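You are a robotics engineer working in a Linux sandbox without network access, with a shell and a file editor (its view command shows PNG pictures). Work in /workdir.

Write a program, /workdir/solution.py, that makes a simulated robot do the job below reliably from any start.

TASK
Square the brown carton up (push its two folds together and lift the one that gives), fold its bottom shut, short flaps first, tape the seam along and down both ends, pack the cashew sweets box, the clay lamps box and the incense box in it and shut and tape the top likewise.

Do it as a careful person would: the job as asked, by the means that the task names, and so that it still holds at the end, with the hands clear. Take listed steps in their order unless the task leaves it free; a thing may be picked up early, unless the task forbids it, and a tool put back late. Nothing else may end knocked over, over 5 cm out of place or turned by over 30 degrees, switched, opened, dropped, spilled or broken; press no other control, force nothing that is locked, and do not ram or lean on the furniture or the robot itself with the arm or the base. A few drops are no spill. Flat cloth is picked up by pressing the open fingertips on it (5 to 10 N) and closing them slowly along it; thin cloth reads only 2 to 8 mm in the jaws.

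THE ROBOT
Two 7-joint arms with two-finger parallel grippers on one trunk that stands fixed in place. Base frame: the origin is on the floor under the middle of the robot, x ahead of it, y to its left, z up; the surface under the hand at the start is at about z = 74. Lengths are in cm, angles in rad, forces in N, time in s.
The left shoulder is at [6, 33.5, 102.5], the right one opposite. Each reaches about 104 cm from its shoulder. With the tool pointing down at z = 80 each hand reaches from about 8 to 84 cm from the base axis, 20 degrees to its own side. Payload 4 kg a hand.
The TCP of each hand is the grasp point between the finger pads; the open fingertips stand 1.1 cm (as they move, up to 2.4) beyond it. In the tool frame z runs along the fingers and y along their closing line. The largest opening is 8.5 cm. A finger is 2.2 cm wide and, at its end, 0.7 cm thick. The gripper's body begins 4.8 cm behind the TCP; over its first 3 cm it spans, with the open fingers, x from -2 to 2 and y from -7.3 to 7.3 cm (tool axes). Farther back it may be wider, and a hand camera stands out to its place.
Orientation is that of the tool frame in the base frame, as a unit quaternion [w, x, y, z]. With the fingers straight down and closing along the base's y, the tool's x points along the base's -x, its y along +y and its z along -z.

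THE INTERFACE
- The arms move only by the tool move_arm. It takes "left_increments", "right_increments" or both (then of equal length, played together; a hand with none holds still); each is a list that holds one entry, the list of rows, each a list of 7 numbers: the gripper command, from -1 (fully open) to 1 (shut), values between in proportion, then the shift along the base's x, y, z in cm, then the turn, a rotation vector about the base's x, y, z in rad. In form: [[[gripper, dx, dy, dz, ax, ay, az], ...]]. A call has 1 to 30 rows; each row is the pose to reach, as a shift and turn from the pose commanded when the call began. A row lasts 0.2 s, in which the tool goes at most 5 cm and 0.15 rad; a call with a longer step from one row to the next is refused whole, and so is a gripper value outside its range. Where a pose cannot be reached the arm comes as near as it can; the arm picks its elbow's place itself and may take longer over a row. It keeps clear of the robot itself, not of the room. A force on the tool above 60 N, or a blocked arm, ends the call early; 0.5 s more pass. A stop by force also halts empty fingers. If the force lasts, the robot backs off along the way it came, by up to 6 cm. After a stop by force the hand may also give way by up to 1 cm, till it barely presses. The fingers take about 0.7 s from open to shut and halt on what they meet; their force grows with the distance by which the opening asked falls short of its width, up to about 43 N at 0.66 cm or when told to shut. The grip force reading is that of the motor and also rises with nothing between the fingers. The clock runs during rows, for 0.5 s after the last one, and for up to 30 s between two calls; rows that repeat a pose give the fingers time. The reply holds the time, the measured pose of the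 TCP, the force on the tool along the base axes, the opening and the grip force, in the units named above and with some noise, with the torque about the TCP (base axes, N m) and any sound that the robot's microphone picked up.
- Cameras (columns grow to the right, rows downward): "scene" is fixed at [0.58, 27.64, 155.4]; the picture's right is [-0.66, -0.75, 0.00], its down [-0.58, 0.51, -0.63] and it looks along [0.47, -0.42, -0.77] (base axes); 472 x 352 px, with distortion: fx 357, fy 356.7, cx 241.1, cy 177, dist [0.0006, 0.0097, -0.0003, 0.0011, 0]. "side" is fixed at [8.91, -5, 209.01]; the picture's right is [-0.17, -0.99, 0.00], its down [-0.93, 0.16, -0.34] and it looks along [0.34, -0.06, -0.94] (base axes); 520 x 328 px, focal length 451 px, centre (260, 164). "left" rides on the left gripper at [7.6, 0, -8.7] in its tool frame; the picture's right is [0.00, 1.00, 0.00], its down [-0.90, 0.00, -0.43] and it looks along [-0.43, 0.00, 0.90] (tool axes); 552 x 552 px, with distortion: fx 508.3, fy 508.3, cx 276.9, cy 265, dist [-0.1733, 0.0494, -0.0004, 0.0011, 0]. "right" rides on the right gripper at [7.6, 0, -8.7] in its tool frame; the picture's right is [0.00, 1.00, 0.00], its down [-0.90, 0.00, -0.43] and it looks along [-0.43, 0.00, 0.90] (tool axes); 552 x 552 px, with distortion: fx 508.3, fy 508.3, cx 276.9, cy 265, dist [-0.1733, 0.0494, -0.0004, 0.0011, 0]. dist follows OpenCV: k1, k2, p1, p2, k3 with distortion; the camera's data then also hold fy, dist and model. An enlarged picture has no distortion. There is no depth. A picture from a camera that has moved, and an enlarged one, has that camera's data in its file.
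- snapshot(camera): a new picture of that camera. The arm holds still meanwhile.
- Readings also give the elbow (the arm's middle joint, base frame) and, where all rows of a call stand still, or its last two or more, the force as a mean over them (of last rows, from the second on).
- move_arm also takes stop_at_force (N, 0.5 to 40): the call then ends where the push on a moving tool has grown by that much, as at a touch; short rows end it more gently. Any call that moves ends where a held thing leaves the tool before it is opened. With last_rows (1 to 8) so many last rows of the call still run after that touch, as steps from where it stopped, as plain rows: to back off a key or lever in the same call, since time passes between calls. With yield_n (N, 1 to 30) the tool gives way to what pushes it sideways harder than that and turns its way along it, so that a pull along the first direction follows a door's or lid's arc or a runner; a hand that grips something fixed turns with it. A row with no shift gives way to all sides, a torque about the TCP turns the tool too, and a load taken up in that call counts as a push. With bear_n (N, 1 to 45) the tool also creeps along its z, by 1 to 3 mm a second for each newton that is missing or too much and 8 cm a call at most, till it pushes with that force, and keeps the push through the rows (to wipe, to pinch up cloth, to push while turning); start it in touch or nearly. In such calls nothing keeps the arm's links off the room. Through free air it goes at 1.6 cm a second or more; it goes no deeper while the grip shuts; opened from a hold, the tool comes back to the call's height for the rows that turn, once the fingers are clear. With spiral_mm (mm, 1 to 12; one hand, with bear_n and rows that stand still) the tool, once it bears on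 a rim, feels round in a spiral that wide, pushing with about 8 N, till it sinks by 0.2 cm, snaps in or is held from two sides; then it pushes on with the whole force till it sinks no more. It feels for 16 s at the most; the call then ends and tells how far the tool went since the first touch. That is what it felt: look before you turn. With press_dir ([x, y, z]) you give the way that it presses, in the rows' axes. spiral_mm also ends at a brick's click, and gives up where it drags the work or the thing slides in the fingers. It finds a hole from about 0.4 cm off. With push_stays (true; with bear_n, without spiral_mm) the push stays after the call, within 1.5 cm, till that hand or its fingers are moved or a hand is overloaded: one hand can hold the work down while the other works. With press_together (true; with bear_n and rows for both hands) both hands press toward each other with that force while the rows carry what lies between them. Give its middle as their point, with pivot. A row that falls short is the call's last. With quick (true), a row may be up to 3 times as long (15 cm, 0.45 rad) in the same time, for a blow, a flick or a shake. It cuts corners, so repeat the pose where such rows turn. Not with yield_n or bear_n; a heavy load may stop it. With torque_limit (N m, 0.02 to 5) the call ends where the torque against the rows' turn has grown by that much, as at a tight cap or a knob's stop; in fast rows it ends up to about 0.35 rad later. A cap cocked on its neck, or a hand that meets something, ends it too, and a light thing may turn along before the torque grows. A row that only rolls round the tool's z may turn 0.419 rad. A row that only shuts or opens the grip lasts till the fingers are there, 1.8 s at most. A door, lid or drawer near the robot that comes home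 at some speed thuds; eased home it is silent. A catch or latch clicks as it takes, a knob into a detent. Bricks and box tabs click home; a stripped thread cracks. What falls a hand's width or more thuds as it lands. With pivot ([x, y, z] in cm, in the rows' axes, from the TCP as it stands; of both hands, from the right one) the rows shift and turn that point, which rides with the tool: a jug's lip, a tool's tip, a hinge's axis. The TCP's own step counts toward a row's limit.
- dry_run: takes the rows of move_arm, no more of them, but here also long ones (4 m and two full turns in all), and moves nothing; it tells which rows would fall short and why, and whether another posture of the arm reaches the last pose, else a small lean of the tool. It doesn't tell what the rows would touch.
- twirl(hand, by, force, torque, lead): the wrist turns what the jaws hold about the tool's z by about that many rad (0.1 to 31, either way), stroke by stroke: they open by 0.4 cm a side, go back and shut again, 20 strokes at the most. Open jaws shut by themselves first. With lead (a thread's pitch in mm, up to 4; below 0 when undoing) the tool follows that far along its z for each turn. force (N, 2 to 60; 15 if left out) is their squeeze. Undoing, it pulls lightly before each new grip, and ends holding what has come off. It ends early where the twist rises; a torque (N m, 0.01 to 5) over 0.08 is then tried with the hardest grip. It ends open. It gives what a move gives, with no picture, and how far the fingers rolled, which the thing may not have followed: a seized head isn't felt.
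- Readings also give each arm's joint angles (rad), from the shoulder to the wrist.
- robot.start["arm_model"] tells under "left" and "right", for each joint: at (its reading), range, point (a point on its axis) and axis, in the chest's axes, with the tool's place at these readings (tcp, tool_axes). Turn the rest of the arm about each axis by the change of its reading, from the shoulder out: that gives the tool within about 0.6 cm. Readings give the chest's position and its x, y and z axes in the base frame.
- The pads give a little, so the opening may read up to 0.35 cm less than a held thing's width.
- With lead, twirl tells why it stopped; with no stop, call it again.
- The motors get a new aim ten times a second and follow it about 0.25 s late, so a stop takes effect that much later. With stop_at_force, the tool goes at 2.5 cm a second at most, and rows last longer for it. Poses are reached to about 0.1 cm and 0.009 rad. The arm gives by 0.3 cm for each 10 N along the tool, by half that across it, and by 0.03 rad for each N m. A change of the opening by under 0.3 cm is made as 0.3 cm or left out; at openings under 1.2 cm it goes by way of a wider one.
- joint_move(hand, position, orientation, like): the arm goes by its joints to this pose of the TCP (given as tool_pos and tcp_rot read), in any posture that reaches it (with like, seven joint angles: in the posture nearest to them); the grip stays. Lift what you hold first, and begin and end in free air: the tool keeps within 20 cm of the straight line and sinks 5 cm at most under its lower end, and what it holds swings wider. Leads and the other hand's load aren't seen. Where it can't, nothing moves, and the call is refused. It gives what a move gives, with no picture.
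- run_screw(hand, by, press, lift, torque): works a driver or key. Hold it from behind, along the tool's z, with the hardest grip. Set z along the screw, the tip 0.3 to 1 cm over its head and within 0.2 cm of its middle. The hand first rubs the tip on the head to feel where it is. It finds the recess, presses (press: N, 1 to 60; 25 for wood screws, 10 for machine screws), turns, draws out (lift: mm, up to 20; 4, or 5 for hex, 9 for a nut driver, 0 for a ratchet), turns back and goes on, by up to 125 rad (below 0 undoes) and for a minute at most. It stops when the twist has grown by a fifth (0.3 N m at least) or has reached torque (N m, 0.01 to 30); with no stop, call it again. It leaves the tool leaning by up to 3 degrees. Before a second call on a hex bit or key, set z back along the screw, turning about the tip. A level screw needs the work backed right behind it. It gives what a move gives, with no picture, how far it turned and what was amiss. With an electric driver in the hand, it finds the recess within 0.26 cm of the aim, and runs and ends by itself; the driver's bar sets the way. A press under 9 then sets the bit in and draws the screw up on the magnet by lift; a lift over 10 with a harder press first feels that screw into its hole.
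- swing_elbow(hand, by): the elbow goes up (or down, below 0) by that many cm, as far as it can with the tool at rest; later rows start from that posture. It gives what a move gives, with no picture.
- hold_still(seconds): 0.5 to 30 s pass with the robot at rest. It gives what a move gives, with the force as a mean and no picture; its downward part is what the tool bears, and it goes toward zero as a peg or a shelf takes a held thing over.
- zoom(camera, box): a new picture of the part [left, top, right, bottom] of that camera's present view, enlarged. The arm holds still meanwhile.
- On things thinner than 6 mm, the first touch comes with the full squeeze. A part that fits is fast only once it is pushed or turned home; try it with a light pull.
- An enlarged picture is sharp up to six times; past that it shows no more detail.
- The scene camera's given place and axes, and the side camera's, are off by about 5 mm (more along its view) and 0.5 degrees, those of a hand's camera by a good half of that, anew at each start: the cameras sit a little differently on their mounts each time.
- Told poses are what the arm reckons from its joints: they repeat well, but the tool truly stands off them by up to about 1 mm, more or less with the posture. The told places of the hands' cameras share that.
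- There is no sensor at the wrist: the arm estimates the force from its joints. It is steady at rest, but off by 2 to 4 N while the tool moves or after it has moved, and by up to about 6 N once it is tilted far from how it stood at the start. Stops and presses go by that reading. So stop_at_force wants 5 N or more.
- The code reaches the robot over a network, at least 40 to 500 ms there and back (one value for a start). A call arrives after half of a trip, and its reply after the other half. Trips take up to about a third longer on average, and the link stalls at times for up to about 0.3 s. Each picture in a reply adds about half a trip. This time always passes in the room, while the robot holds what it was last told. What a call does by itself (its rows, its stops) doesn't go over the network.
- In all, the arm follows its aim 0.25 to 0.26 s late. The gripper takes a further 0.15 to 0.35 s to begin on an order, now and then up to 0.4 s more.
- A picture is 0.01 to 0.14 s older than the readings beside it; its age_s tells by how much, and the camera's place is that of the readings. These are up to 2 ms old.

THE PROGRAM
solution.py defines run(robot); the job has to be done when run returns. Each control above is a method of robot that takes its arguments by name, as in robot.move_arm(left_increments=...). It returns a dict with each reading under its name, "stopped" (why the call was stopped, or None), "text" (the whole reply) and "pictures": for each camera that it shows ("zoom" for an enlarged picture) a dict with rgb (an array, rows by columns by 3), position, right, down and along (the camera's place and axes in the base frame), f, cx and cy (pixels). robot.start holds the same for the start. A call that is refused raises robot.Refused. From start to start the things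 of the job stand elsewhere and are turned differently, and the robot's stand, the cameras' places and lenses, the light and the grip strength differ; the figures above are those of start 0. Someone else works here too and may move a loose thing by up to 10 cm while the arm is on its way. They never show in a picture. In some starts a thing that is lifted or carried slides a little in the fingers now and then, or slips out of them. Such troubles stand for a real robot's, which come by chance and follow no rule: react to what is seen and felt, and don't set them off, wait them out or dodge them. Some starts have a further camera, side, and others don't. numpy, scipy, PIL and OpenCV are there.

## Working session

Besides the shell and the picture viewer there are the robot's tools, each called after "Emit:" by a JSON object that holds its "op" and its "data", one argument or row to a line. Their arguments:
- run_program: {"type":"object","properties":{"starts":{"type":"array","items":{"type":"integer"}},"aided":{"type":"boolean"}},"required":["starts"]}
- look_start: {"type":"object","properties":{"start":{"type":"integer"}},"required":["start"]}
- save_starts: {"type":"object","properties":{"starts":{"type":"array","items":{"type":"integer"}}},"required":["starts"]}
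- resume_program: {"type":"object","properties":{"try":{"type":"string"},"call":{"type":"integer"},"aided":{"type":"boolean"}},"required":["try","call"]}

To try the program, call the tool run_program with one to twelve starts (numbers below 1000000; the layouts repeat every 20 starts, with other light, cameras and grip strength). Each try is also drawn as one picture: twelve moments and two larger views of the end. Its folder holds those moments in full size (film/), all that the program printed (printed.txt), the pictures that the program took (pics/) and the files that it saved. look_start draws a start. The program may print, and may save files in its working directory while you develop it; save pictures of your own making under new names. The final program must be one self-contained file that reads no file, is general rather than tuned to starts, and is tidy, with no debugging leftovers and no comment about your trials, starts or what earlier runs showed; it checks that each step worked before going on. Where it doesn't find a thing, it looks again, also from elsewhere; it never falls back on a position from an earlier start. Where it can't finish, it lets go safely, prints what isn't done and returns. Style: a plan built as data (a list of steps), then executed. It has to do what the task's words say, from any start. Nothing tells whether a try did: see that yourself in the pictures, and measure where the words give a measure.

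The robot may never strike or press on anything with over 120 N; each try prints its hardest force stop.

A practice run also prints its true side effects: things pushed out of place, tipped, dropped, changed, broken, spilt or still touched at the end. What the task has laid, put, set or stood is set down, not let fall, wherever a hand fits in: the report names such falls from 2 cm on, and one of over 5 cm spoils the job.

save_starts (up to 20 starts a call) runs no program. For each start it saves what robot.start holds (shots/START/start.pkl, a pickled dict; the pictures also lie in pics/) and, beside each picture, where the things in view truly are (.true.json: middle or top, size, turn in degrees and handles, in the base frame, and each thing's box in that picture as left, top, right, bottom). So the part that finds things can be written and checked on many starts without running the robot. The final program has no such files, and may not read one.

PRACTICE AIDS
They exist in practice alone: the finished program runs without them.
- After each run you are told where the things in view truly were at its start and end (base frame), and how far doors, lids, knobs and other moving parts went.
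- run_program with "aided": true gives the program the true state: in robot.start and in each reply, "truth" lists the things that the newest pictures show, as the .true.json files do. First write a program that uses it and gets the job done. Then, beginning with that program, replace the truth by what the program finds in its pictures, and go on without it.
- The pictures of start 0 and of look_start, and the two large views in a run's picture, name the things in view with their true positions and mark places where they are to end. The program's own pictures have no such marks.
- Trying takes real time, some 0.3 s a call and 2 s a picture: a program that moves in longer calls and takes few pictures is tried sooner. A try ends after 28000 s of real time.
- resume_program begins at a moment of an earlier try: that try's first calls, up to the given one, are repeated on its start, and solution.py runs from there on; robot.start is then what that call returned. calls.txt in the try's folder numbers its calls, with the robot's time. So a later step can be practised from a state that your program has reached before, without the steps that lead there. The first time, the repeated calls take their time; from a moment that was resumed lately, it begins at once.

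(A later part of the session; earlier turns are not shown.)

View /workdir/v/ver1.png

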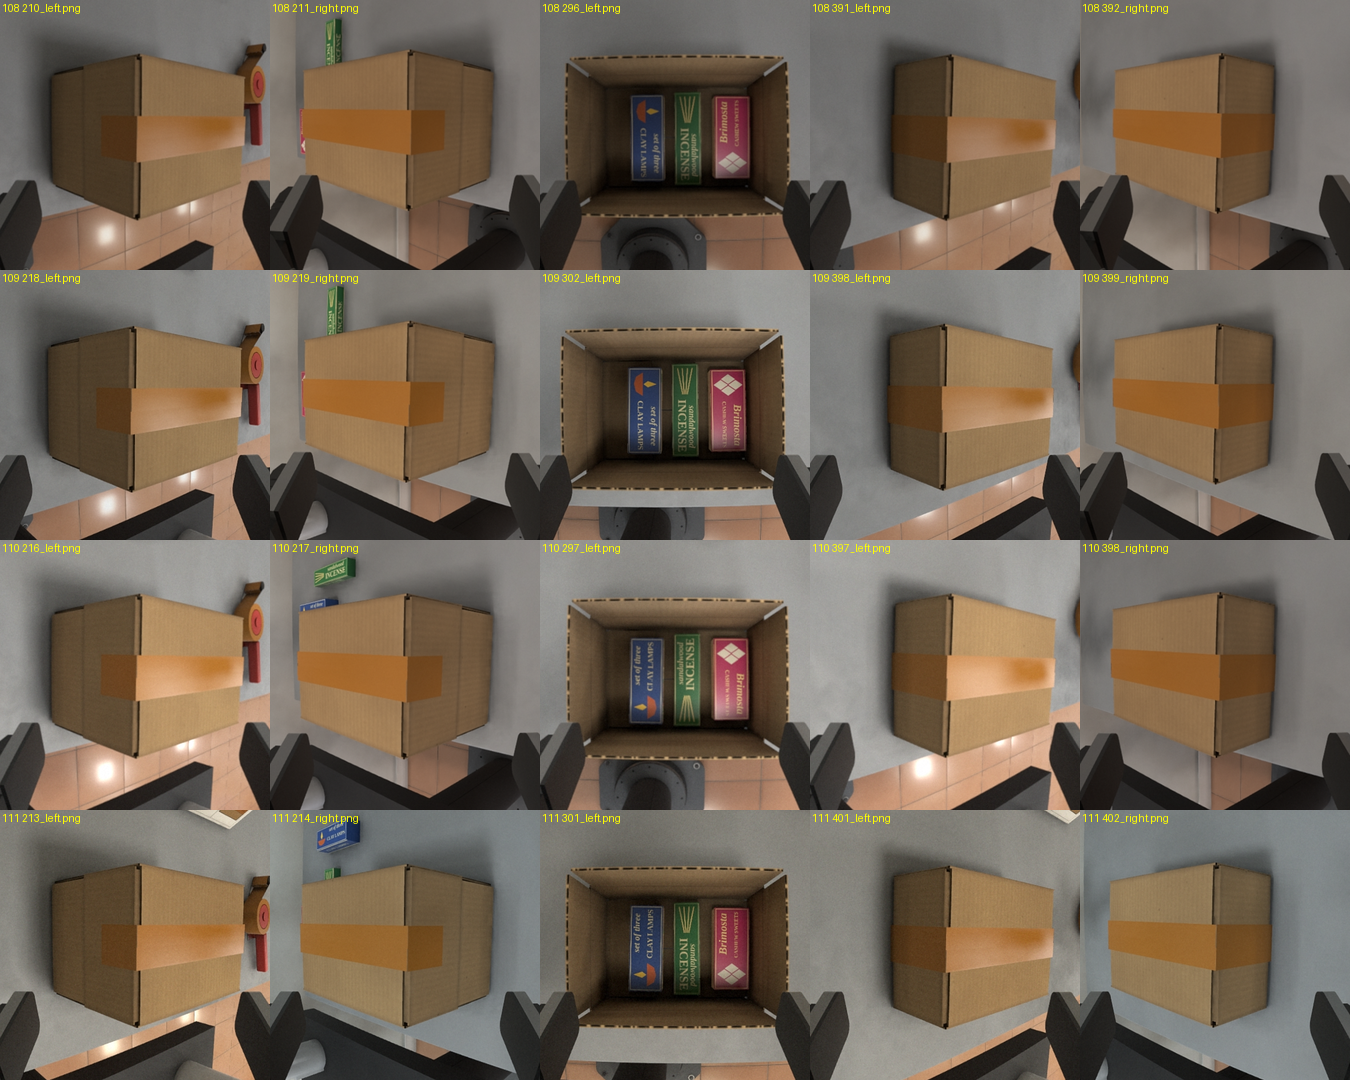

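View /workdir/v/ver2.png

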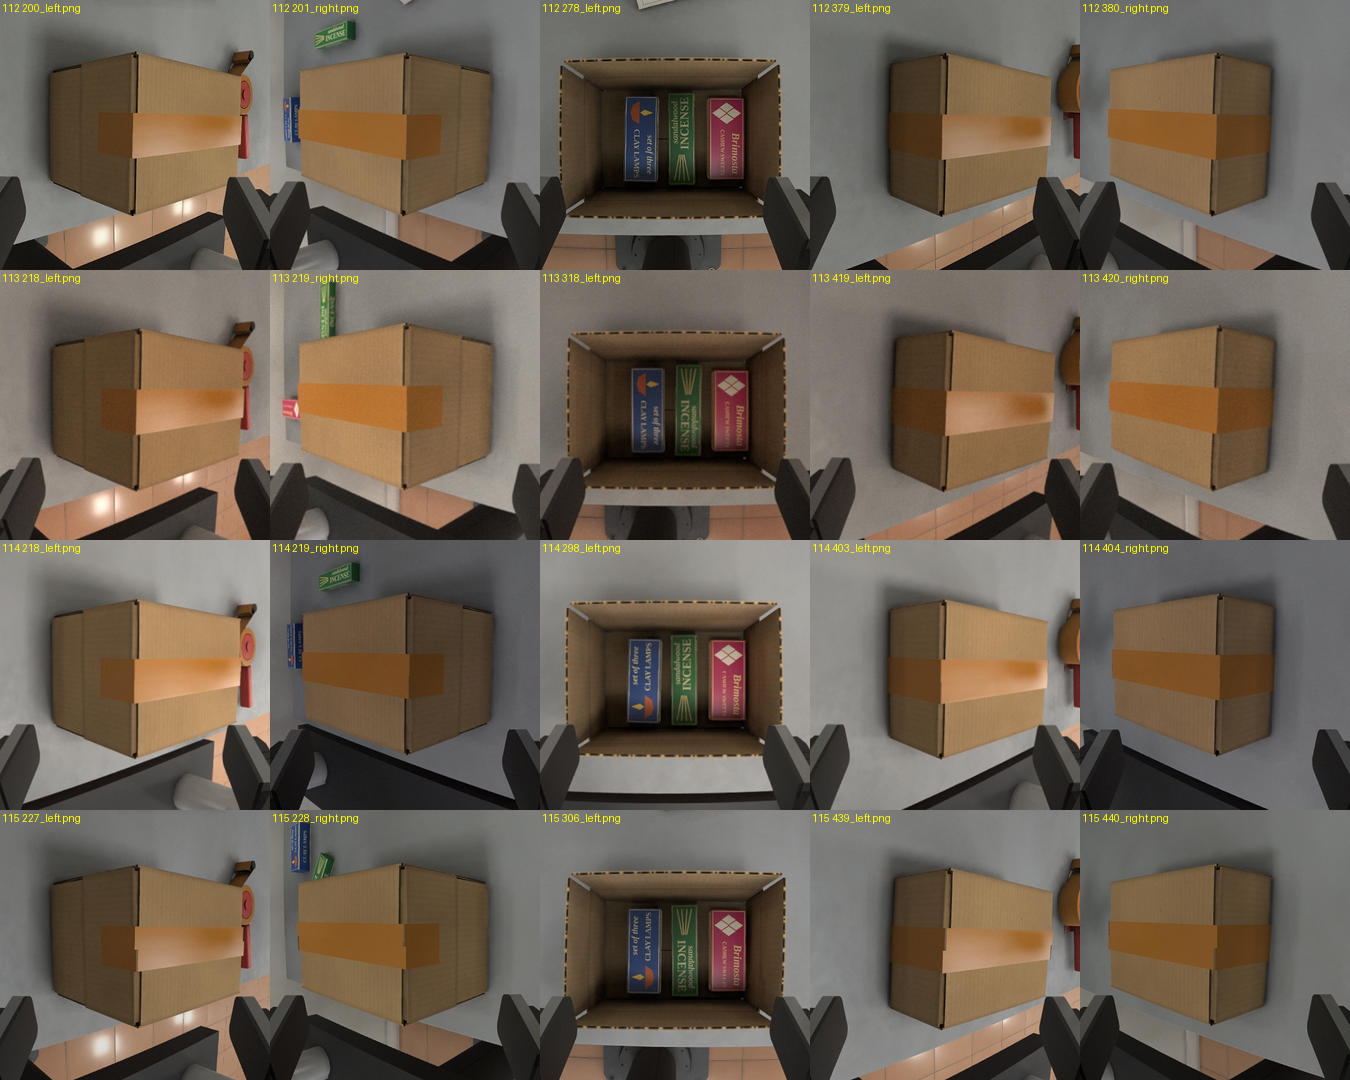

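View /workdir/v/ver3.png

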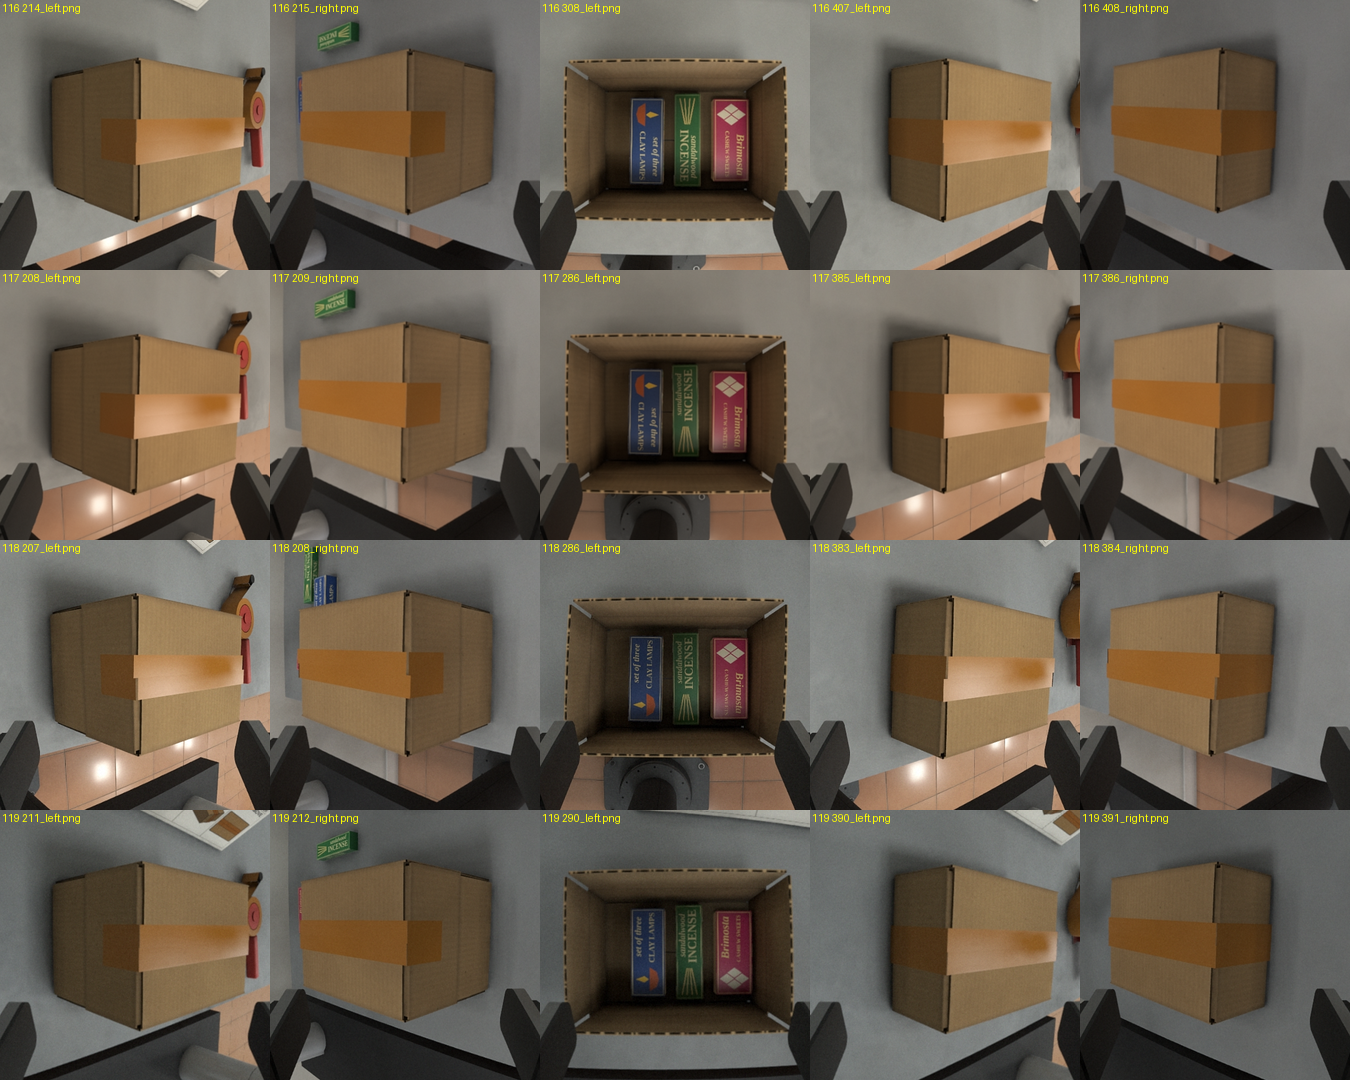

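```bash
cd /workdir; sed -n 1,3p runs/064_start115/calls.txt | cut -c1-250; echo; grep -n -i -E "stop|left the|leaves|thud|refus|short" runs/064_start1*/calls.txt | cut -c1-230 | awk -F: '{print $1": "$3$4$5}' | grep -v -i "stop_at_force" | head -30
```

```text
1 5.6 s move_arm
2 5.8 s snapshot
3 7.4 s move_arm
```

```bash
cd /workdir; for s in 108 113 115; do echo $s; ls runs/064_start$s/pics | grep png | awk -F_ '$1>228' | sed 's/.png//' | tr '\n' ' '; echo; done; awk '{$1="";$2="";$3="";print}' runs/064_start1*/calls.txt | sort | uniq -c | sort -rn | head
```

```text
108
230_left 231_right 234_left 237_left 242_left 247_left 258_left 260_left 266_left 268_left 270_left 273_left 276_left 282_left 284_left 287_left 290_left 296_left 315_left 316_right 324_left 325_right 327_right 333_right 337_right 339_left 345_right 371_left 372_right 379_right 388_left 389_right 391_left 392_right 
113
230_left 231_right 240_left 241_right 245_left 248_left 251_left 253_left 255_left 259_left 266_left 269_left 274_left 279_left 289_left 291_left 295_left 299_left 304_left 306_left 309_left 313_left 318_left 337_left 338_right 348_left 349_right 351_right 357_right 363_right 364_left 370_right 397_left 398_right 405_right 416_left 417_right 419_left 420_right 
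115
239_left 240_right 249_left 250_right 254_left 257_left 260_left 266_left 277_left 279_left 282_left 286_left 292_left 294_left 297_left 300_left 306_left 325_left 326_right 336_left 337_right 339_right 345_right 350_right 351_left 359_right 387_left 388_right 393_right 395_right 406_right 412_right 415_right 422_right 435_left 436_right 439_left 440_right 
   3034    move_arm
    855    snapshot
    280    swing_elbow
     36    hold_still
      3    joint_move
```

Emit:
{"op": "run_program", "data": {
  "starts": [100,101,102,103,104,105,106,107,5012,73315,420516,888809]
}}

```text
start 100: the program ran to its end; ended at 894 s after 385 calls; force stops 0; side effects: none; picture: runs/065_start100/film.png
truly, at the start (base frame, cm): brown carton middle [47.0, -16.0, 74.2], turned -76.0 degrees; cashew sweets box middle [37.5, 16.9, 75.7], turned -133.0 degrees; brown carton inside top [42.7, -17.1, 82.8], turned -76.0 degrees; clay lamps box middle [51.1, 7.3, 75.9], turned 71.0 degrees; incense box middle [65.8, 12.4, 75.2], turned 57.0 degrees; brown carton back wall middle [51.0, -32.5, 75.2], turned to 178.0 degrees (shut 90.0, open 0.0); brown carton back bottom flap middle [41.9, -34.8, 75.2], turned to 0.0 degrees (shut 90.0, open 0.0); brown carton right wall middle [51.9, -36.0, 74.5], turned to 2.0 degrees (shut 90.0, open 0.0); brown carton back top flap middle [60.2, -30.3, 75.2], turned to 0.0 degrees (shut 90.0, open 0.0); brown carton right bottom flap middle [43.1, -38.1, 74.5], turned to -0.0 degrees (shut 90.0, open 0.0); brown carton front bottom flap middle [37.9, -18.3, 74.2], turned to 0.0 degrees (shut 90.0, open 0.0); brown carton left wall middle [46.2, -12.6, 74.9], turned to 2.0 degrees (shut 90.0, open 0.0); brown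 carton left bottom flap middle [37.4, -14.7, 74.9], turned to 0.0 degrees (shut 90.0, open 0.0); brown carton right top flap middle [60.6, -33.8, 74.5], turned to -0.0 degrees (shut 90.0, open 0.0); brown carton front top flap middle [56.1, -13.8, 74.2], turned to 0.0 degrees (shut 90.0, open 0.0); brown carton left top flap middle [54.9, -10.5, 74.9], turned to 0.0 degrees (shut 90.0, open 0.0)
truly, at the end (base frame, cm): brown carton middle [53.7, -10.6, 79.2], turned -93.0 degrees; cashew sweets box middle [44.4, -19.0, 76.4], turned 177.0 degrees; brown carton inside top [45.0, -10.2, 74.8], turned -93.0 degrees; clay lamps box middle [45.2, -5.4, 76.6], turned 176.0 degrees; incense box middle [45.0, -11.9, 75.7], turned -2.0 degrees; brown carton right top flap middle [44.6, -18.1, 83.9], turned to 90.0 degrees (shut 90.0, open 0.0); brown carton left top flap middle [45.4, -2.4, 83.9], turned to 90.0 degrees (shut 90.0, open 0.0); brown carton right wall middle [44.5, -22.4, 79.2], turned to 89.4 degrees (shut 90.0, open 0.0); brown carton left wall middle [45.6, 1.9, 79.2], turned to 89.4 degrees (shut 90.0, open 0.0); brown carton back top flap middle [40.7, -10.2, 84.3], turned to 90.2 degrees (shut 90.0, open 0.0); brown carton front top flap middle [49.4, -10.4, 84.3], turned to 90.2 degrees (shut 90.0, open 0.0); brown carton left bottom flap middle [45.4, -2.4, 74.5], turned to 89.7 degrees (shut 90.0, open 0.0); brown carton back wall middle [36.3, -10.0, 79.2], turned to 90.6 degrees (shut 90.0, open 0.0); red tape gun middle [49.1, -60.4, 76.9], turned 10.0 degrees; brown carton back bottom flap middle [40.7, -10.2, 74.2], turned to 90.0 degrees (shut 90.0, open 0.0); brown carton front bottom flap middle [49.4, -10.4, 74.2], turned to 90.0 degrees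 (shut 90.0, open 0.0)
truly, parts that move: brown carton back wall turns from 90 (shut) to 0 (open) degrees: 178 at the start, 45.7 to 178 on the way, 90.6 at the end; brown carton back bottom flap turns from 90 (shut) to 0 (open) degrees: 0 at the start, -1.4 to 90.3 on the way, 90 at the end; brown carton right wall turns from 90 (shut) to 0 (open) degrees: 2 at the start, 2 to 134.3 on the way, 89.4 at the end; brown carton back top flap turns from 90 (shut) to 0 (open) degrees: 0 at the start, 0 to 90.3 on the way, 90.2 at the end; brown carton right bottom flap turns from 90 (shut) to 0 (open) degrees: -0 at the start, -0 to 97.4 on the way, 89.7 at the end; brown carton front bottom flap turns from 90 (shut) to 0 (open) degrees: 0 at the start, -0.8 to 90.3 on the way, 90 at the end; brown carton left wall turns from 90 (shut) to 0 (open) degrees: 2 at the start, 2 to 134.3 on the way, 89.4 at the end; brown carton left bottom flap turns from 90 (shut) to 0 (open) degrees: 0 at the start, 0 to 90 on the way, 89.7 at the end
tape the bottom seam: the tape gun has turned in the fingers
The carton is packed and taped.

start 101: the program ran to its end; ended at 480 s after 239 calls; force stops 0; side effects: none; picture: runs/065_start101/film.png
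truly, at the start (base frame, cm): brown carton middle [40.1, -16.2, 74.2], turned -65.0 degrees; cashew sweets box middle [32.2, 14.6, 75.7], turned -78.0 degrees; brown carton inside top [36.0, -18.1, 82.8], turned -65.0 degrees; clay lamps box middle [43.4, 11.9, 75.9], turned -61.0 degrees; incense box middle [56.7, 13.3, 75.2], turned -124.0 degrees; brown carton back top flap middle [55.7, -27.8, 75.2], turned to 0.0 degrees (shut 90.0, open 0.0); brown carton back wall middle [47.2, -31.7, 75.2], turned to 178.0 degrees (shut 90.0, open 0.0); carton leaflet middle [75.9, -23.0, 87.3], turned -78.0 degrees; brown carton back bottom flap middle [38.6, -35.6, 75.2], turned to 0.0 degrees (shut 90.0, open 0.0); brown carton front top flap middle [48.6, -12.3, 74.2], turned to 0.0 degrees (shut 90.0, open 0.0); brown carton left top flap middle [46.8, -9.3, 74.9], turned to 0.0 degrees (shut 90.0, open 0.0); brown carton left wall middle [38.6, -13.1, 74.9], turned to 2.0 degrees (shut 90.0, open 0.0); red tape gun middle [43.9, -55.6, 76.9], turned 10.0 degrees; brown carton front bottom flap middle [31.6, -20.2, 74.2], turned to 0.0 degrees (shut 90.0, open 0.0); brown carton left bottom flap middle [30.5, -16.8, 74.9], turned to 0.0 degrees (shut 90.0, open 0.0)
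truly, at the end (base frame, cm): brown carton middle [43.1, -11.0, 87.6], turned -142.0 degrees; cashew sweets box middle [42.6, 26.5, 75.7], turned 0.0 degrees; brown carton inside top [48.5, -17.8, 92.1], turned -142.0 degrees; clay lamps box middle [44.1, 37.0, 75.9], turned 0.0 degrees; incense box middle [63.7, 18.8, 75.2], turned 90.0 degrees; red tape gun middle [44.4, -55.4, 76.9], turned 10.0 degrees; brown carton left bottom flap middle [54.6, -13.0, 92.3], turned to 90.0 degrees (shut 90.0, open 0.0); brown carton front bottom flap middle [45.8, -14.4, 92.7], turned to 90.2 degrees (shut 90.0, open 0.0); brown carton back bottom flap middle [51.1, -21.3, 92.7], turned to 90.2 degrees (shut 90.0, open 0.0); brown carton left wall middle [58.0, -10.3, 87.6], turned to 89.8 degrees (shut 90.0, open 0.0); brown carton right bottom flap middle [42.3, -22.7, 92.3], turned to 90.0 degrees (shut 90.0, open 0.0); brown carton right wall middle [38.9, -25.4, 87.6], turned to 89.8 degrees (shut 90.0, open 0.0); brown carton back wall middle [53.8, -24.7, 87.6], turned to 90.2 degrees (shut 90.0, open 0.0); brown carton left top flap middle [58.0, -10.3, 78.7], turned to 0.0 degrees (shut 90.0, open 0.0); brown carton right top flap middle [38.9, -25.4, 78.7], turned to -0.0 degrees (shut 90.0, open 0.0); brown carton front top flap middle [43.1, -11.0, 78.3], turned to -0.4 degrees (shut 90.0, open 0.0)
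truly, parts that move: brown carton back top flap turns from 90 (shut) to 0 (open) degrees: 0 at the start, 0 to 3.1 on the way, 1 at the end; brown carton back wall turns from 90 (shut) to 0 (open) degrees: 178 at the start, 45.6 to 178 on the way, 90.2 at the end; brown carton back bottom flap turns from 90 (shut) to 0 (open) degrees: 0 at the start, -1.4 to 90.3 on the way, 90.2 at the end; brown carton front top flap turns from 90 (shut) to 0 (open) degrees: 0 at the start, -1.7 to 2 on the way, -0.4 at the end; brown carton left top flap turns from 90 (shut) to 0 (open) degrees: 0 at the start, 0 to 0 on the way, 0 at the end; brown carton left wall turns from 90 (shut) to 0 (open) degrees: 2 at the start, 2 to 134.4 on the way, 89.8 at the end; brown carton front bottom flap turns from 90 (shut) to 0 (open) degrees: 0 at the start, -3.6 to 90.3 on the way, 90.2 at the end; brown carton left bottom flap turns from 90 (shut) to 0 (open) degrees: 0 at the start, 0 to 94.7 on the way, 90 at the end
Not done: tape the bottom seam; put the tape gun back after the bottom; turn the taped bottom straight; check the ends of the bottom tape; lay it on its side; stand it upright; pack the cashew sweets box; slide it aside; pack the clay lamps box; pack the incense box; fold the top flaps, short ones first; turn the top seam to the tape gun; take the tape gun for the top; tape the top seam; put the tape gun back after the top; turn the taped top straight; check the ends of the top tape

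start 102: the program ran to its end; ended at 768 s after 361 calls; force stops 0; side effects: none; picture: runs/065_start102/film.png
truly, at the start (base frame, cm): brown carton middle [45.9, -14.9, 74.2], turned -92.0 degrees; cashew sweets box middle [41.8, 14.9, 75.7], turned -55.0 degrees; brown carton inside top [41.5, -14.7, 82.8], turned -92.0 degrees; clay lamps box middle [57.6, 9.3, 75.9], turned -94.0 degrees; incense box middle [73.8, 2.5, 75.2], turned -87.0 degrees; brown carton back wall middle [45.4, -31.8, 75.2], turned to 178.0 degrees (shut 90.0, open 0.0); brown carton back bottom flap middle [36.0, -31.6, 75.2], turned to 0.0 degrees (shut 90.0, open 0.0); brown carton back top flap middle [54.8, -32.1, 75.2], turned to 0.0 degrees (shut 90.0, open 0.0); brown carton left wall middle [46.0, -11.3, 74.9], turned to 2.0 degrees (shut 90.0, open 0.0); brown carton left bottom flap middle [37.0, -11.1, 74.9], turned to 0.0 degrees (shut 90.0, open 0.0); brown carton left top flap middle [55.0, -11.6, 74.9], turned to 0.0 degrees (shut 90.0, open 0.0); brown carton front bottom flap middle [36.5, -14.6, 74.2], turned to 0.0 degrees (shut 90.0, open 0.0); brown carton front top flap middle [55.3, -15.1, 74.2], turned to 0.0 degrees (shut 90.0, open 0.0); red tape gun middle [53.9, -55.6, 76.9], turned 10.0 degrees
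truly, at the end (base frame, cm): brown carton middle [54.8, -10.3, 79.2], turned -92.0 degrees; cashew sweets box middle [45.8, -18.6, 76.4], turned -2.0 degrees; brown carton inside top [46.2, -10.0, 74.8], turned -92.0 degrees; clay lamps box middle [46.1, -5.2, 76.6], turned -2.0 degrees; incense box middle [45.9, -11.8, 75.7], turned -2.0 degrees; brown carton left top flap middle [46.5, -2.2, 83.9], turned to 89.9 degrees (shut 90.0, open 0.0); brown carton right top flap middle [45.9, -17.9, 83.9], turned to 89.9 degrees (shut 90.0, open 0.0); brown carton right wall middle [45.7, -22.2, 79.2], turned to 89.5 degrees (shut 90.0, open 0.0); brown carton left wall middle [46.6, 2.1, 79.2], turned to 89.5 degrees (shut 90.0, open 0.0); brown carton back top flap middle [41.8, -10.0, 84.3], turned to 90.2 degrees (shut 90.0, open 0.0); brown carton front top flap middle [50.5, -10.1, 84.3], turned to 90.2 degrees (shut 90.0, open 0.0); brown carton left bottom flap middle [46.5, -2.2, 74.5], turned to 89.7 degrees (shut 90.0, open 0.0); red tape gun middle [54.0, -55.7, 76.9], turned 10.0 degrees; brown carton back wall middle [37.5, -9.8, 79.2], turned to 90.5 degrees (shut 90.0, open 0.0); brown carton back bottom flap middle [41.8, -10.0, 74.2], turned to 90.0 degrees (shut 90.0, open 0.0); brown carton front bottom flap middle [50.5, -10.1, 74.2], turned to 90.0 degrees (shut 90.0, open 0.0)
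truly, parts that move: brown carton back wall turns from 90 (shut) to 0 (open) degrees: 178 at the start, 45.8 to 178 on the way, 90.5 at the end; brown carton back bottom flap turns from 90 (shut) to 0 (open) degrees: 0 at the start, -1.4 to 90.3 on the way, 90 at the end; brown carton back top flap turns from 90 (shut) to 0 (open) degrees: 0 at the start, 0 to 90.3 on the way, 90.2 at the end; brown carton left wall turns from 90 (shut) to 0 (open) degrees: 2 at the start, 2 to 134.2 on the way, 89.5 at the end; brown carton left bottom flap turns from 90 (shut) to 0 (open) degrees: 0 at the start, 0 to 95.3 on the way, 89.7 at the end; brown carton left top flap turns from 90 (shut) to 0 (open) degrees: 0 at the start, 0 to 90 on the way, 89.9 at the end; brown carton front bottom flap turns from 90 (shut) to 0 (open) degrees: 0 at the start, -3.7 to 90.3 on the way, 90 at the end; brown carton front top flap turns from 90 (shut) to 0 (open) degrees: 0 at the start, -2.9 to 90.3 on the way, 90.2 at the end
clear the work site: the fingers met something above the clay lamps box
The carton is packed and taped.

start 103: the program ran to its end; ended at 855 s after 390 calls; force stops 0; side effects: none; picture: runs/065_start103/film.png
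truly, at the start (base frame, cm): brown carton middle [45.3, -13.4, 74.2], turned -116.0 degrees; cashew sweets box middle [30.7, 21.1, 75.7], turned 53.0 degrees; brown carton inside top [41.3, -11.4, 82.8], turned -116.0 degrees; clay lamps box middle [42.5, 15.7, 75.9], turned -79.0 degrees; incense box middle [60.7, 7.0, 75.2], turned -154.0 degrees; brown carton back top flap middle [46.2, -32.8, 75.2], turned to 0.0 degrees (shut 90.0, open 0.0); brown carton back wall middle [37.8, -28.6, 75.2], turned to 178.0 degrees (shut 90.0, open 0.0); brown carton front top flap middle [53.7, -17.5, 74.2], turned to 0.0 degrees (shut 90.0, open 0.0); brown carton left top flap middle [54.9, -14.2, 74.9], turned to 0.0 degrees (shut 90.0, open 0.0); brown carton left wall middle [46.8, -10.2, 74.9], turned to 2.0 degrees (shut 90.0, open 0.0); brown carton back bottom flap middle [29.4, -24.5, 75.2], turned to 0.0 degrees (shut 90.0, open 0.0); brown carton right bottom flap middle [28.2, -27.8, 74.5], turned to -0.0 degrees (shut 90.0, open 0.0); brown carton front bottom flap middle [36.9, -9.3, 74.2], turned to 0.0 degrees (shut 90.0, open 0.0); brown carton left bottom flap middle [38.7, -6.3, 74.9], turned to 0.0 degrees (shut 90.0, open 0.0); carton leaflet middle [77.3, -27.8, 87.3], turned -79.0 degrees; red tape gun middle [43.9, -55.6, 76.9], turned 10.0 degrees
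truly, at the end (base frame, cm): brown carton middle [51.8, -10.3, 79.2], turned -92.0 degrees; cashew sweets box middle [42.7, -18.8, 76.4], turned -2.0 degrees; brown carton inside top [43.2, -10.0, 74.8], turned -92.0 degrees; clay lamps box middle [43.3, -5.3, 76.6], turned -3.0 degrees; incense box middle [43.2, -11.9, 75.7], turned 179.0 degrees; brown carton right top flap middle [42.9, -18.0, 83.9], turned to 89.9 degrees (shut 90.0, open 0.0); brown carton right wall middle [42.8, -22.3, 79.2], turned to 89.4 degrees (shut 90.0, open 0.0); brown carton left top flap middle [43.4, -2.3, 83.9], turned to 89.9 degrees (shut 90.0, open 0.0); brown carton left wall middle [43.5, 2.1, 79.2], turned to 89.4 degrees (shut 90.0, open 0.0); red tape gun middle [44.0, -55.0, 76.9], turned 11.0 degrees; brown carton back top flap middle [38.8, -10.1, 84.3], turned to 90.2 degrees (shut 90.0, open 0.0); brown carton front top flap middle [47.5, -10.2, 84.3], turned to 90.2 degrees (shut 90.0, open 0.0); brown carton left bottom flap middle [43.4, -2.3, 74.5], turned to 89.7 degrees (shut 90.0, open 0.0); brown carton back wall middle [34.5, -9.9, 79.2], turned to 90.6 degrees (shut 90.0, open 0.0); brown carton back bottom flap middle [38.8, -10.1, 74.2], turned to 90.0 degrees (shut 90.0, open 0.0); brown carton front bottom flap middle [47.5, -10.2, 74.2], turned to 90.0 degrees (shut 90.0, open 0.0)
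truly, parts that move: brown carton back top flap turns from 90 (shut) to 0 (open) degrees: 0 at the start, -0.3 to 90.3 on the way, 90.2 at the end; brown carton back wall turns from 90 (shut) to 0 (open) degrees: 178 at the start, 46.1 to 178 on the way, 90.6 at the end; brown carton front top flap turns from 90 (shut) to 0 (open) degrees: 0 at the start, -1.5 to 90.3 on the way, 90.2 at the end; brown carton left top flap turns from 90 (shut) to 0 (open) degrees: 0 at the start, 0 to 90 on the way, 89.9 at the end; brown carton left wall turns from 90 (shut) to 0 (open) degrees: 2 at the start, 2 to 133.9 on the way, 89.4 at the end; brown carton back bottom flap turns from 90 (shut) to 0 (open) degrees: 0 at the start, -1.4 to 90.3 on the way, 90 at the end; brown carton right bottom flap turns from 90 (shut) to 0 (open) degrees: -0 at the start, -0 to 98.5 on the way, 89.7 at the end; brown carton front bottom flap turns from 90 (shut) to 0 (open) degrees: 0 at the start, -3 to 90.3 on the way, 90 at the end
clear the work site: the fingers met something above the cashew sweets box
pack the cashew sweets box: the cashew sweets box slipped out of the fingers
pack the cashew sweets box: the cashew sweets box slipped out of the fingers
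The carton is packed and taped.

start 104: the program ran to its end; ended at 755 s after 377 calls; force stops 0; side effects: none; picture: runs/065_start104/film.png
truly, at the start (base frame, cm): brown carton middle [46.4, -15.9, 74.2], turned -7.0 degrees; cashew sweets box middle [39.9, 23.5, 75.7], turned -108.0 degrees; brown carton inside top [45.8, -20.3, 82.8], turned -7.0 degrees; clay lamps box middle [51.5, 13.5, 75.9], turned 64.0 degrees; incense box middle [71.3, 14.9, 75.2], turned -1.0 degrees; brown carton left bottom flap middle [41.8, -24.4, 74.9], turned to 0.0 degrees (shut 90.0, open 0.0); brown carton front bottom flap middle [45.2, -25.2, 74.2], turned to 0.0 degrees (shut 90.0, open 0.0); brown carton left wall middle [42.9, -15.5, 74.9], turned to 2.0 degrees (shut 90.0, open 0.0); brown carton back bottom flap middle [62.1, -27.3, 75.2], turned to 0.0 degrees (shut 90.0, open 0.0); brown carton back wall middle [63.2, -18.0, 75.2], turned to 178.0 degrees (shut 90.0, open 0.0); brown carton right bottom flap middle [65.6, -27.3, 74.5], turned to -0.0 degrees (shut 90.0, open 0.0); brown carton left top flap middle [44.0, -6.5, 74.9], turned to 0.0 degrees (shut 90.0, open 0.0); brown carton front top flap middle [47.5, -6.6, 74.2], turned to 0.0 degrees (shut 90.0, open 0.0); brown carton back top flap middle [64.4, -8.6, 75.2], turned to 0.0 degrees (shut 90.0, open 0.0); red tape gun middle [53.9, -55.6, 76.9], turned 10.0 degrees; brown carton right top flap middle [67.8, -9.4, 74.5], turned to -0.0 degrees (shut 90.0, open 0.0)
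truly, at the end (base frame, cm): brown carton middle [54.6, -10.3, 79.2], turned -92.0 degrees; cashew sweets box middle [45.5, -18.8, 76.4], turned -2.0 degrees; brown carton inside top [46.0, -10.0, 74.8], turned -92.0 degrees; clay lamps box middle [46.1, -5.4, 76.6], turned -3.0 degrees; incense box middle [45.9, -11.9, 75.7], turned -2.0 degrees; brown carton left top flap middle [46.2, -2.2, 83.9], turned to 89.9 degrees (shut 90.0, open 0.0); brown carton right top flap middle [45.6, -17.9, 83.9], turned to 89.9 degrees (shut 90.0, open 0.0); brown carton left wall middle [46.4, 2.1, 79.2], turned to 89.6 degrees (shut 90.0, open 0.0); brown carton right wall middle [45.5, -22.3, 79.2], turned to 89.6 degrees (shut 90.0, open 0.0); brown carton back top flap middle [41.6, -10.0, 84.3], turned to 90.2 degrees (shut 90.0, open 0.0); brown carton front top flap middle [50.3, -10.2, 84.3], turned to 90.2 degrees (shut 90.0, open 0.0); brown carton left bottom flap middle [46.2, -2.2, 74.5], turned to 89.7 degrees (shut 90.0, open 0.0); red tape gun middle [53.8, -55.7, 76.9], turned 11.0 degrees; brown carton back wall middle [37.3, -9.8, 79.2], turned to 90.4 degrees (shut 90.0, open 0.0); brown carton back bottom flap middle [41.6, -10.0, 74.2], turned to 90.0 degrees (shut 90.0, open 0.0); brown carton front bottom flap middle [50.3, -10.2, 74.2], turned to 90.0 degrees (shut 90.0, open 0.0)
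truly, parts that move: brown carton left bottom flap turns from 90 (shut) to 0 (open) degrees: 0 at the start, 0 to 90 on the way, 89.7 at the end; brown carton front bottom flap turns from 90 (shut) to 0 (open) degrees: 0 at the start, 0 to 90.3 on the way, 90 at the end; brown carton left wall turns from 90 (shut) to 0 (open) degrees: 2 at the start, 2 to 134 on the way, 89.6 at the end; brown carton back bottom flap turns from 90 (shut) to 0 (open) degrees: 0 at the start, -1.4 to 90.3 on the way, 90 at the end; brown carton back wall turns from 90 (shut) to 0 (open) degrees: 178 at the start, 46 to 178 on the way, 90.4 at the end; brown carton right bottom flap turns from 90 (shut) to 0 (open) degrees: -0 at the start, -0.1 to 99.1 on the way, 89.7 at the end; brown carton left top flap turns from 90 (shut) to 0 (open) degrees: 0 at the start, 0 to 90 on the way, 89.9 at the end; brown carton front top flap turns from 90 (shut) to 0 (open) degrees: 0 at the start, -0.7 to 90.3 on the way, 90.2 at the end
clear the work site: the fingers met something above the clay lamps box
The carton is packed and taped.

start 105: the program ran to its end; ended at 765 s after 354 calls; force stops 0; side effects: none; picture: runs/065_start105/film.png
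truly, at the start (base frame, cm): brown carton middle [40.8, -17.3, 74.2], turned -109.0 degrees; cashew sweets box middle [27.4, 13.7, 75.7], turned -60.0 degrees; brown carton inside top [36.6, -15.9, 82.8], turned -109.0 degrees; clay lamps box middle [37.4, 5.0, 75.9], turned -89.0 degrees; incense box middle [47.5, 12.6, 75.2], turned -105.0 degrees; brown carton back top flap middle [44.1, -36.5, 75.2], turned to 0.0 degrees (shut 90.0, open 0.0); brown carton back wall middle [35.2, -33.4, 75.2], turned to 178.0 degrees (shut 90.0, open 0.0); brown carton front top flap middle [49.7, -20.4, 74.2], turned to 0.0 degrees (shut 90.0, open 0.0); brown carton left top flap middle [50.4, -17.0, 74.9], turned to 0.0 degrees (shut 90.0, open 0.0); carton leaflet middle [69.5, -20.3, 87.3], turned -107.0 degrees; brown carton left wall middle [42.0, -14.0, 74.9], turned to 2.0 degrees (shut 90.0, open 0.0); brown carton back bottom flap middle [26.3, -30.3, 75.2], turned to 0.0 degrees (shut 90.0, open 0.0); brown carton front bottom flap middle [31.9, -14.3, 74.2], turned to 0.0 degrees (shut 90.0, open 0.0); brown carton left bottom flap middle [33.5, -11.1, 74.9], turned to 0.0 degrees (shut 90.0, open 0.0); red tape gun middle [38.9, -60.6, 76.9], turned 10.0 degrees
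truly, at the end (base frame, cm): brown carton middle [46.9, -10.3, 79.2], turned -92.0 degrees; cashew sweets box middle [37.9, -18.9, 76.4], turned -2.0 degrees; brown carton inside top [38.3, -10.0, 74.8], turned -92.0 degrees; clay lamps box middle [38.3, -5.2, 76.6], turned -3.0 degrees; incense box middle [38.1, -11.7, 75.7], turned -2.0 degrees; brown carton right top flap middle [38.0, -17.9, 83.9], turned to 90.0 degrees (shut 90.0, open 0.0); brown carton left top flap middle [38.6, -2.2, 83.9], turned to 90.0 degrees (shut 90.0, open 0.0); brown carton right wall middle [37.8, -22.2, 79.2], turned to 89.5 degrees (shut 90.0, open 0.0); brown carton left wall middle [38.7, 2.1, 79.2], turned to 89.5 degrees (shut 90.0, open 0.0); brown carton back top flap middle [33.9, -9.9, 84.3], turned to 90.2 degrees (shut 90.0, open 0.0); brown carton front top flap middle [42.6, -10.1, 84.3], turned to 90.2 degrees (shut 90.0, open 0.0); brown carton left bottom flap middle [38.6, -2.2, 74.5], turned to 89.7 degrees (shut 90.0, open 0.0); red tape gun middle [39.1, -60.4, 76.9], turned 10.0 degrees; brown carton back wall middle [29.6, -9.8, 79.2], turned to 90.5 degrees (shut 90.0, open 0.0); brown carton back bottom flap middle [33.9, -9.9, 74.2], turned to 90.0 degrees (shut 90.0, open 0.0); brown carton front bottom flap middle [42.6, -10.1, 74.2], turned to 90.0 degrees (shut 90.0, open 0.0)
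truly, parts that move: brown carton back top flap turns from 90 (shut) to 0 (open) degrees: 0 at the start, 0 to 90.3 on the way, 90.2 at the end; brown carton back wall turns from 90 (shut) to 0 (open) degrees: 178 at the start, 45.4 to 178 on the way, 90.5 at the end; brown carton front top flap turns from 90 (shut) to 0 (open) degrees: 0 at the start, -0.9 to 90.3 on the way, 90.2 at the end; brown carton left top flap turns from 90 (shut) to 0 (open) degrees: 0 at the start, 0 to 90 on the way, 90 at the end; brown carton left wall turns from 90 (shut) to 0 (open) degrees: 2 at the start, 2 to 134.6 on the way, 89.5 at the end; brown carton back bottom flap turns from 90 (shut) to 0 (open) degrees: 0 at the start, -1.5 to 90.3 on the way, 90 at the end; brown carton front bottom flap turns from 90 (shut) to 0 (open) degrees: 0 at the start, -0.6 to 90.3 on the way, 90 at the end; brown carton left bottom flap turns from 90 (shut) to 0 (open) degrees: 0 at the start, 0 to 90 on the way, 89.7 at the end
The carton is packed and taped.

start 106: the program ran to its end; ended at 807 s after 353 calls; force stops 0; side effects: none; picture: runs/065_start106/film.png
truly, at the start (base frame, cm): cashew sweets box middle [35.2, 16.2, 75.7], turned 87.0 degrees; brown carton inside top [38.8, -16.9, 82.8], turned -64.0 degrees; clay lamps box middle [44.3, 9.7, 75.9], turned -92.0 degrees; incense box middle [57.4, 11.8, 75.2], turned 20.0 degrees; brown carton back wall middle [50.1, -30.3, 75.2], turned to 178.0 degrees (shut 90.0, open 0.0); brown carton right wall middle [51.7, -33.5, 74.5], turned to 2.0 degrees (shut 90.0, open 0.0); brown carton back bottom flap middle [41.7, -34.3, 75.2], turned to 0.0 degrees (shut 90.0, open 0.0); brown carton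 back top flap middle [58.6, -26.2, 75.2], turned to 0.0 degrees (shut 90.0, open 0.0); brown carton right bottom flap middle [43.5, -37.3, 74.5], turned to -0.0 degrees (shut 90.0, open 0.0); brown carton right top flap middle [59.8, -29.6, 74.5], turned to -0.0 degrees (shut 90.0, open 0.0); brown carton left wall middle [41.3, -11.8, 74.9], turned to 2.0 degrees (shut 90.0, open 0.0); brown carton front bottom flap middle [34.3, -19.0, 74.2], turned to 0.0 degrees (shut 90.0, open 0.0); brown carton front top flap middle [51.3, -10.9, 74.2], turned to 0.0 degrees (shut 90.0, open 0.0); brown carton left bottom flap middle [33.2, -15.7, 74.9], turned to 0.0 degrees (shut 90.0, open 0.0); brown carton left top flap middle [49.4, -7.9, 74.9], turned to 0.0 degrees (shut 90.0, open 0.0); carton leaflet middle [81.6, -24.7, 87.3], turned -87.0 degrees
truly, at the end (base frame, cm): brown carton middle [51.9, -10.4, 79.2], turned -93.0 degrees; cashew sweets box middle [42.7, -18.8, 76.4], turned 177.0 degrees; brown carton inside top [43.3, -10.1, 74.8], turned -93.0 degrees; clay lamps box middle [43.4, -5.3, 76.6], turned -3.0 degrees; incense box middle [43.0, -11.8, 75.7], turned -2.0 degrees; brown carton right top flap middle [42.9, -17.9, 83.9], turned to 89.9 degrees (shut 90.0, open 0.0); brown carton left top flap middle [43.6, -2.2, 83.9], turned to 89.9 degrees (shut 90.0, open 0.0); brown carton right wall middle [42.7, -22.2, 79.2], turned to 89.8 degrees (shut 90.0, open 0.0); brown carton left wall middle [43.8, 2.1, 79.2], turned to 89.8 degrees (shut 90.0, open 0.0); brown carton back top flap middle [38.9, -9.9, 84.3], turned to 90.2 degrees (shut 90.0, open 0.0); brown carton front top flap middle [47.6, -10.2, 84.3], turned to 90.2 degrees (shut 90.0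, open 0.0); brown carton left bottom flap middle [43.6, -2.2, 74.5], turned to 89.7 degrees (shut 90.0, open 0.0); red tape gun middle [43.9, -60.4, 76.9], turned 11.0 degrees; brown carton back wall middle [34.6, -9.7, 79.2], turned to 90.2 degrees (shut 90.0, open 0.0); brown carton back bottom flap middle [38.9, -9.9, 74.2], turned to 90.0 degrees (shut 90.0, open 0.0); brown carton front bottom flap middle [47.6, -10.2, 74.2], turned to 90.0 degrees (shut 90.0, open 0.0)
truly, parts that move: brown carton back wall turns from 90 (shut) to 0 (open) degrees: 178 at the start, 45.8 to 178 on the way, 90.2 at the end; brown carton right wall turns from 90 (shut) to 0 (open) degrees: 2 at the start, 2 to 134.2 on the way, 89.8 at the end; brown carton back bottom flap turns from 90 (shut) to 0 (open) degrees: 0 at the start, -1.4 to 90.3 on the way, 90 at the end; brown carton back top flap turns from 90 (shut) to 0 (open) degrees: 0 at the start, 0 to 90.3 on the way, 90.2 at the end; brown carton right bottom flap turns from 90 (shut) to 0 (open) degrees: -0 at the start, -0 to 98.5 on the way, 89.7 at the end; brown carton right top flap turns from 90 (shut) to 0 (open) degrees: -0 at the start, -0 to 98.7 on the way, 89.9 at the end; brown carton left wall turns from 90 (shut) to 0 (open) degrees: 2 at the start, 2 to 134.2 on the way, 89.8 at the end; brown carton front bottom flap turns from 90 (shut) to 0 (open) degrees: 0 at the start, -1.1 to 90.3 on the way, 90 at the end
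pack the incense box: the incense box is not between the fingers
The carton is packed and taped.

start 107: the program ran to its end; ended at 734 s after 375 calls; force stops 0; side effects: none; picture: runs/065_start107/film.png
truly, at the start (base frame, cm): brown carton middle [43.9, -15.3, 74.2], turned -85.0 degrees; cashew sweets box middle [32.3, 13.5, 75.7], turned -102.0 degrees; brown carton inside top [39.4, -15.6, 82.8], turned -85.0 degrees; clay lamps box middle [43.6, 14.7, 75.9], turned -98.0 degrees; incense box middle [58.7, 16.4, 75.2], turned -18.0 degrees; brown carton left wall middle [43.6, -11.8, 74.9], turned to 2.0 degrees (shut 90.0, open 0.0); brown carton left bottom flap middle [34.6, -12.5, 74.9], turned to 0.0 degrees (shut 90.0, open 0.0); brown carton front bottom flap middle [34.5, -16.1, 74.2], turned to 0.0 degrees (shut 90.0, open 0.0); brown carton back wall middle [45.3, -32.2, 75.2], turned to 178.0 degrees (shut 90.0, open 0.0); brown carton back bottom flap middle [36.0, -33.0, 75.2], turned to 0.0 degrees (shut 90.0, open 0.0); brown carton left top flap middle [52.6, -11.0, 74.9], turned to 0.0 degrees (shut 90.0, open 0.0); brown carton front top flap middle [53.2, -14.5, 74.2], turned to 0.0 degrees (shut 90.0, open 0.0); brown carton back top flap middle [54.7, -31.4, 75.2], turned to 0.0 degrees (shut 90.0, open 0.0); brown carton right wall middle [45.6, -35.7, 74.5], turned to 2.0 degrees (shut 90.0, open 0.0); brown carton right bottom flap middle [36.7, -36.5, 74.5], turned to -0.0 degrees (shut 90.0, open 0.0); brown carton right top flap middle [54.6, -34.9, 74.5], turned to -0.0 degrees (shut 90.0, open 0.0)
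truly, at the end (base frame, cm): brown carton middle [51.9, -10.6, 79.2], turned -92.0 degrees; cashew sweets box middle [42.8, -19.0, 76.4], turned -2.0 degrees; brown carton inside top [43.2, -10.2, 74.8], turned -92.0 degrees; clay lamps box middle [43.4, -5.7, 76.6], turned -3.0 degrees; incense box middle [43.0, -12.2, 75.7], turned -2.0 degrees; brown carton right top flap middle [42.9, -18.1, 83.9], turned to 90.0 degrees (shut 90.0, open 0.0); brown carton left top flap middle [43.5, -2.4, 83.9], turned to 89.9 degrees (shut 90.0, open 0.0); brown carton right wall middle [42.7, -22.5, 79.2], turned to 89.7 degrees (shut 90.0, open 0.0); brown carton left wall middle [43.6, 1.9, 79.2], turned to 89.7 degrees (shut 90.0, open 0.0); red tape gun middle [44.3, -55.3, 76.9], turned 11.0 degrees; brown carton back top flap middle [38.8, -10.1, 84.3], turned to 90.2 degrees (shut 90.0, open 0.0); brown carton front top flap middle [47.6, -10.4, 84.3], turned to 90.2 degrees (shut 90.0, open 0.0); brown carton left bottom flap middle [43.5, -2.4, 74.5], turned to 89.7 degrees (shut 90.0, open 0.0); brown carton back wall middle [34.5, -10.0, 79.2], turned to 90.3 degrees (shut 90.0, open 0.0); brown carton back bottom flap middle [38.8, -10.1, 74.2], turned to 90.0 degrees (shut 90.0, open 0.0); brown carton front bottom flap middle [47.6, -10.4, 74.2], turned to 90.0 degrees (shut 90.0, open 0.0)
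truly, parts that move: brown carton left wall turns from 90 (shut) to 0 (open) degrees: 2 at the start, 2 to 134.3 on the way, 89.7 at the end; brown carton left bottom flap turns from 90 (shut) to 0 (open) degrees: 0 at the start, 0 to 94.8 on the way, 89.7 at the end; brown carton front bottom flap turns from 90 (shut) to 0 (open) degrees: 0 at the start, -3.5 to 90.3 on the way, 90 at the end; brown carton back wall turns from 90 (shut) to 0 (open) degrees: 178 at the start, 45.7 to 178 on the way, 90.3 at the end; brown carton back bottom flap turns from 90 (shut) to 0 (open) degrees: 0 at the start, -1.5 to 90.3 on the way, 90 at the end; brown carton left top flap turns from 90 (shut) to 0 (open) degrees: 0 at the start, 0 to 90 on the way, 89.9 at the end; brown carton front top flap turns from 90 (shut) to 0 (open) degrees: 0 at the start, -1.3 to 90.3 on the way, 90.2 at the end; brown carton back top flap turns from 90 (shut) to 0 (open) degrees: 0 at the start, -0.5 to 90.3 on the way, 90.2 at the end
take the tape gun for the bottom: the tape gun slipped out of the fingers
The carton is packed and taped.

start 5012: the program ran to its end; ended at 716 s after 353 calls; force stops 0; side effects: none; picture: runs/065_start5012/film.png
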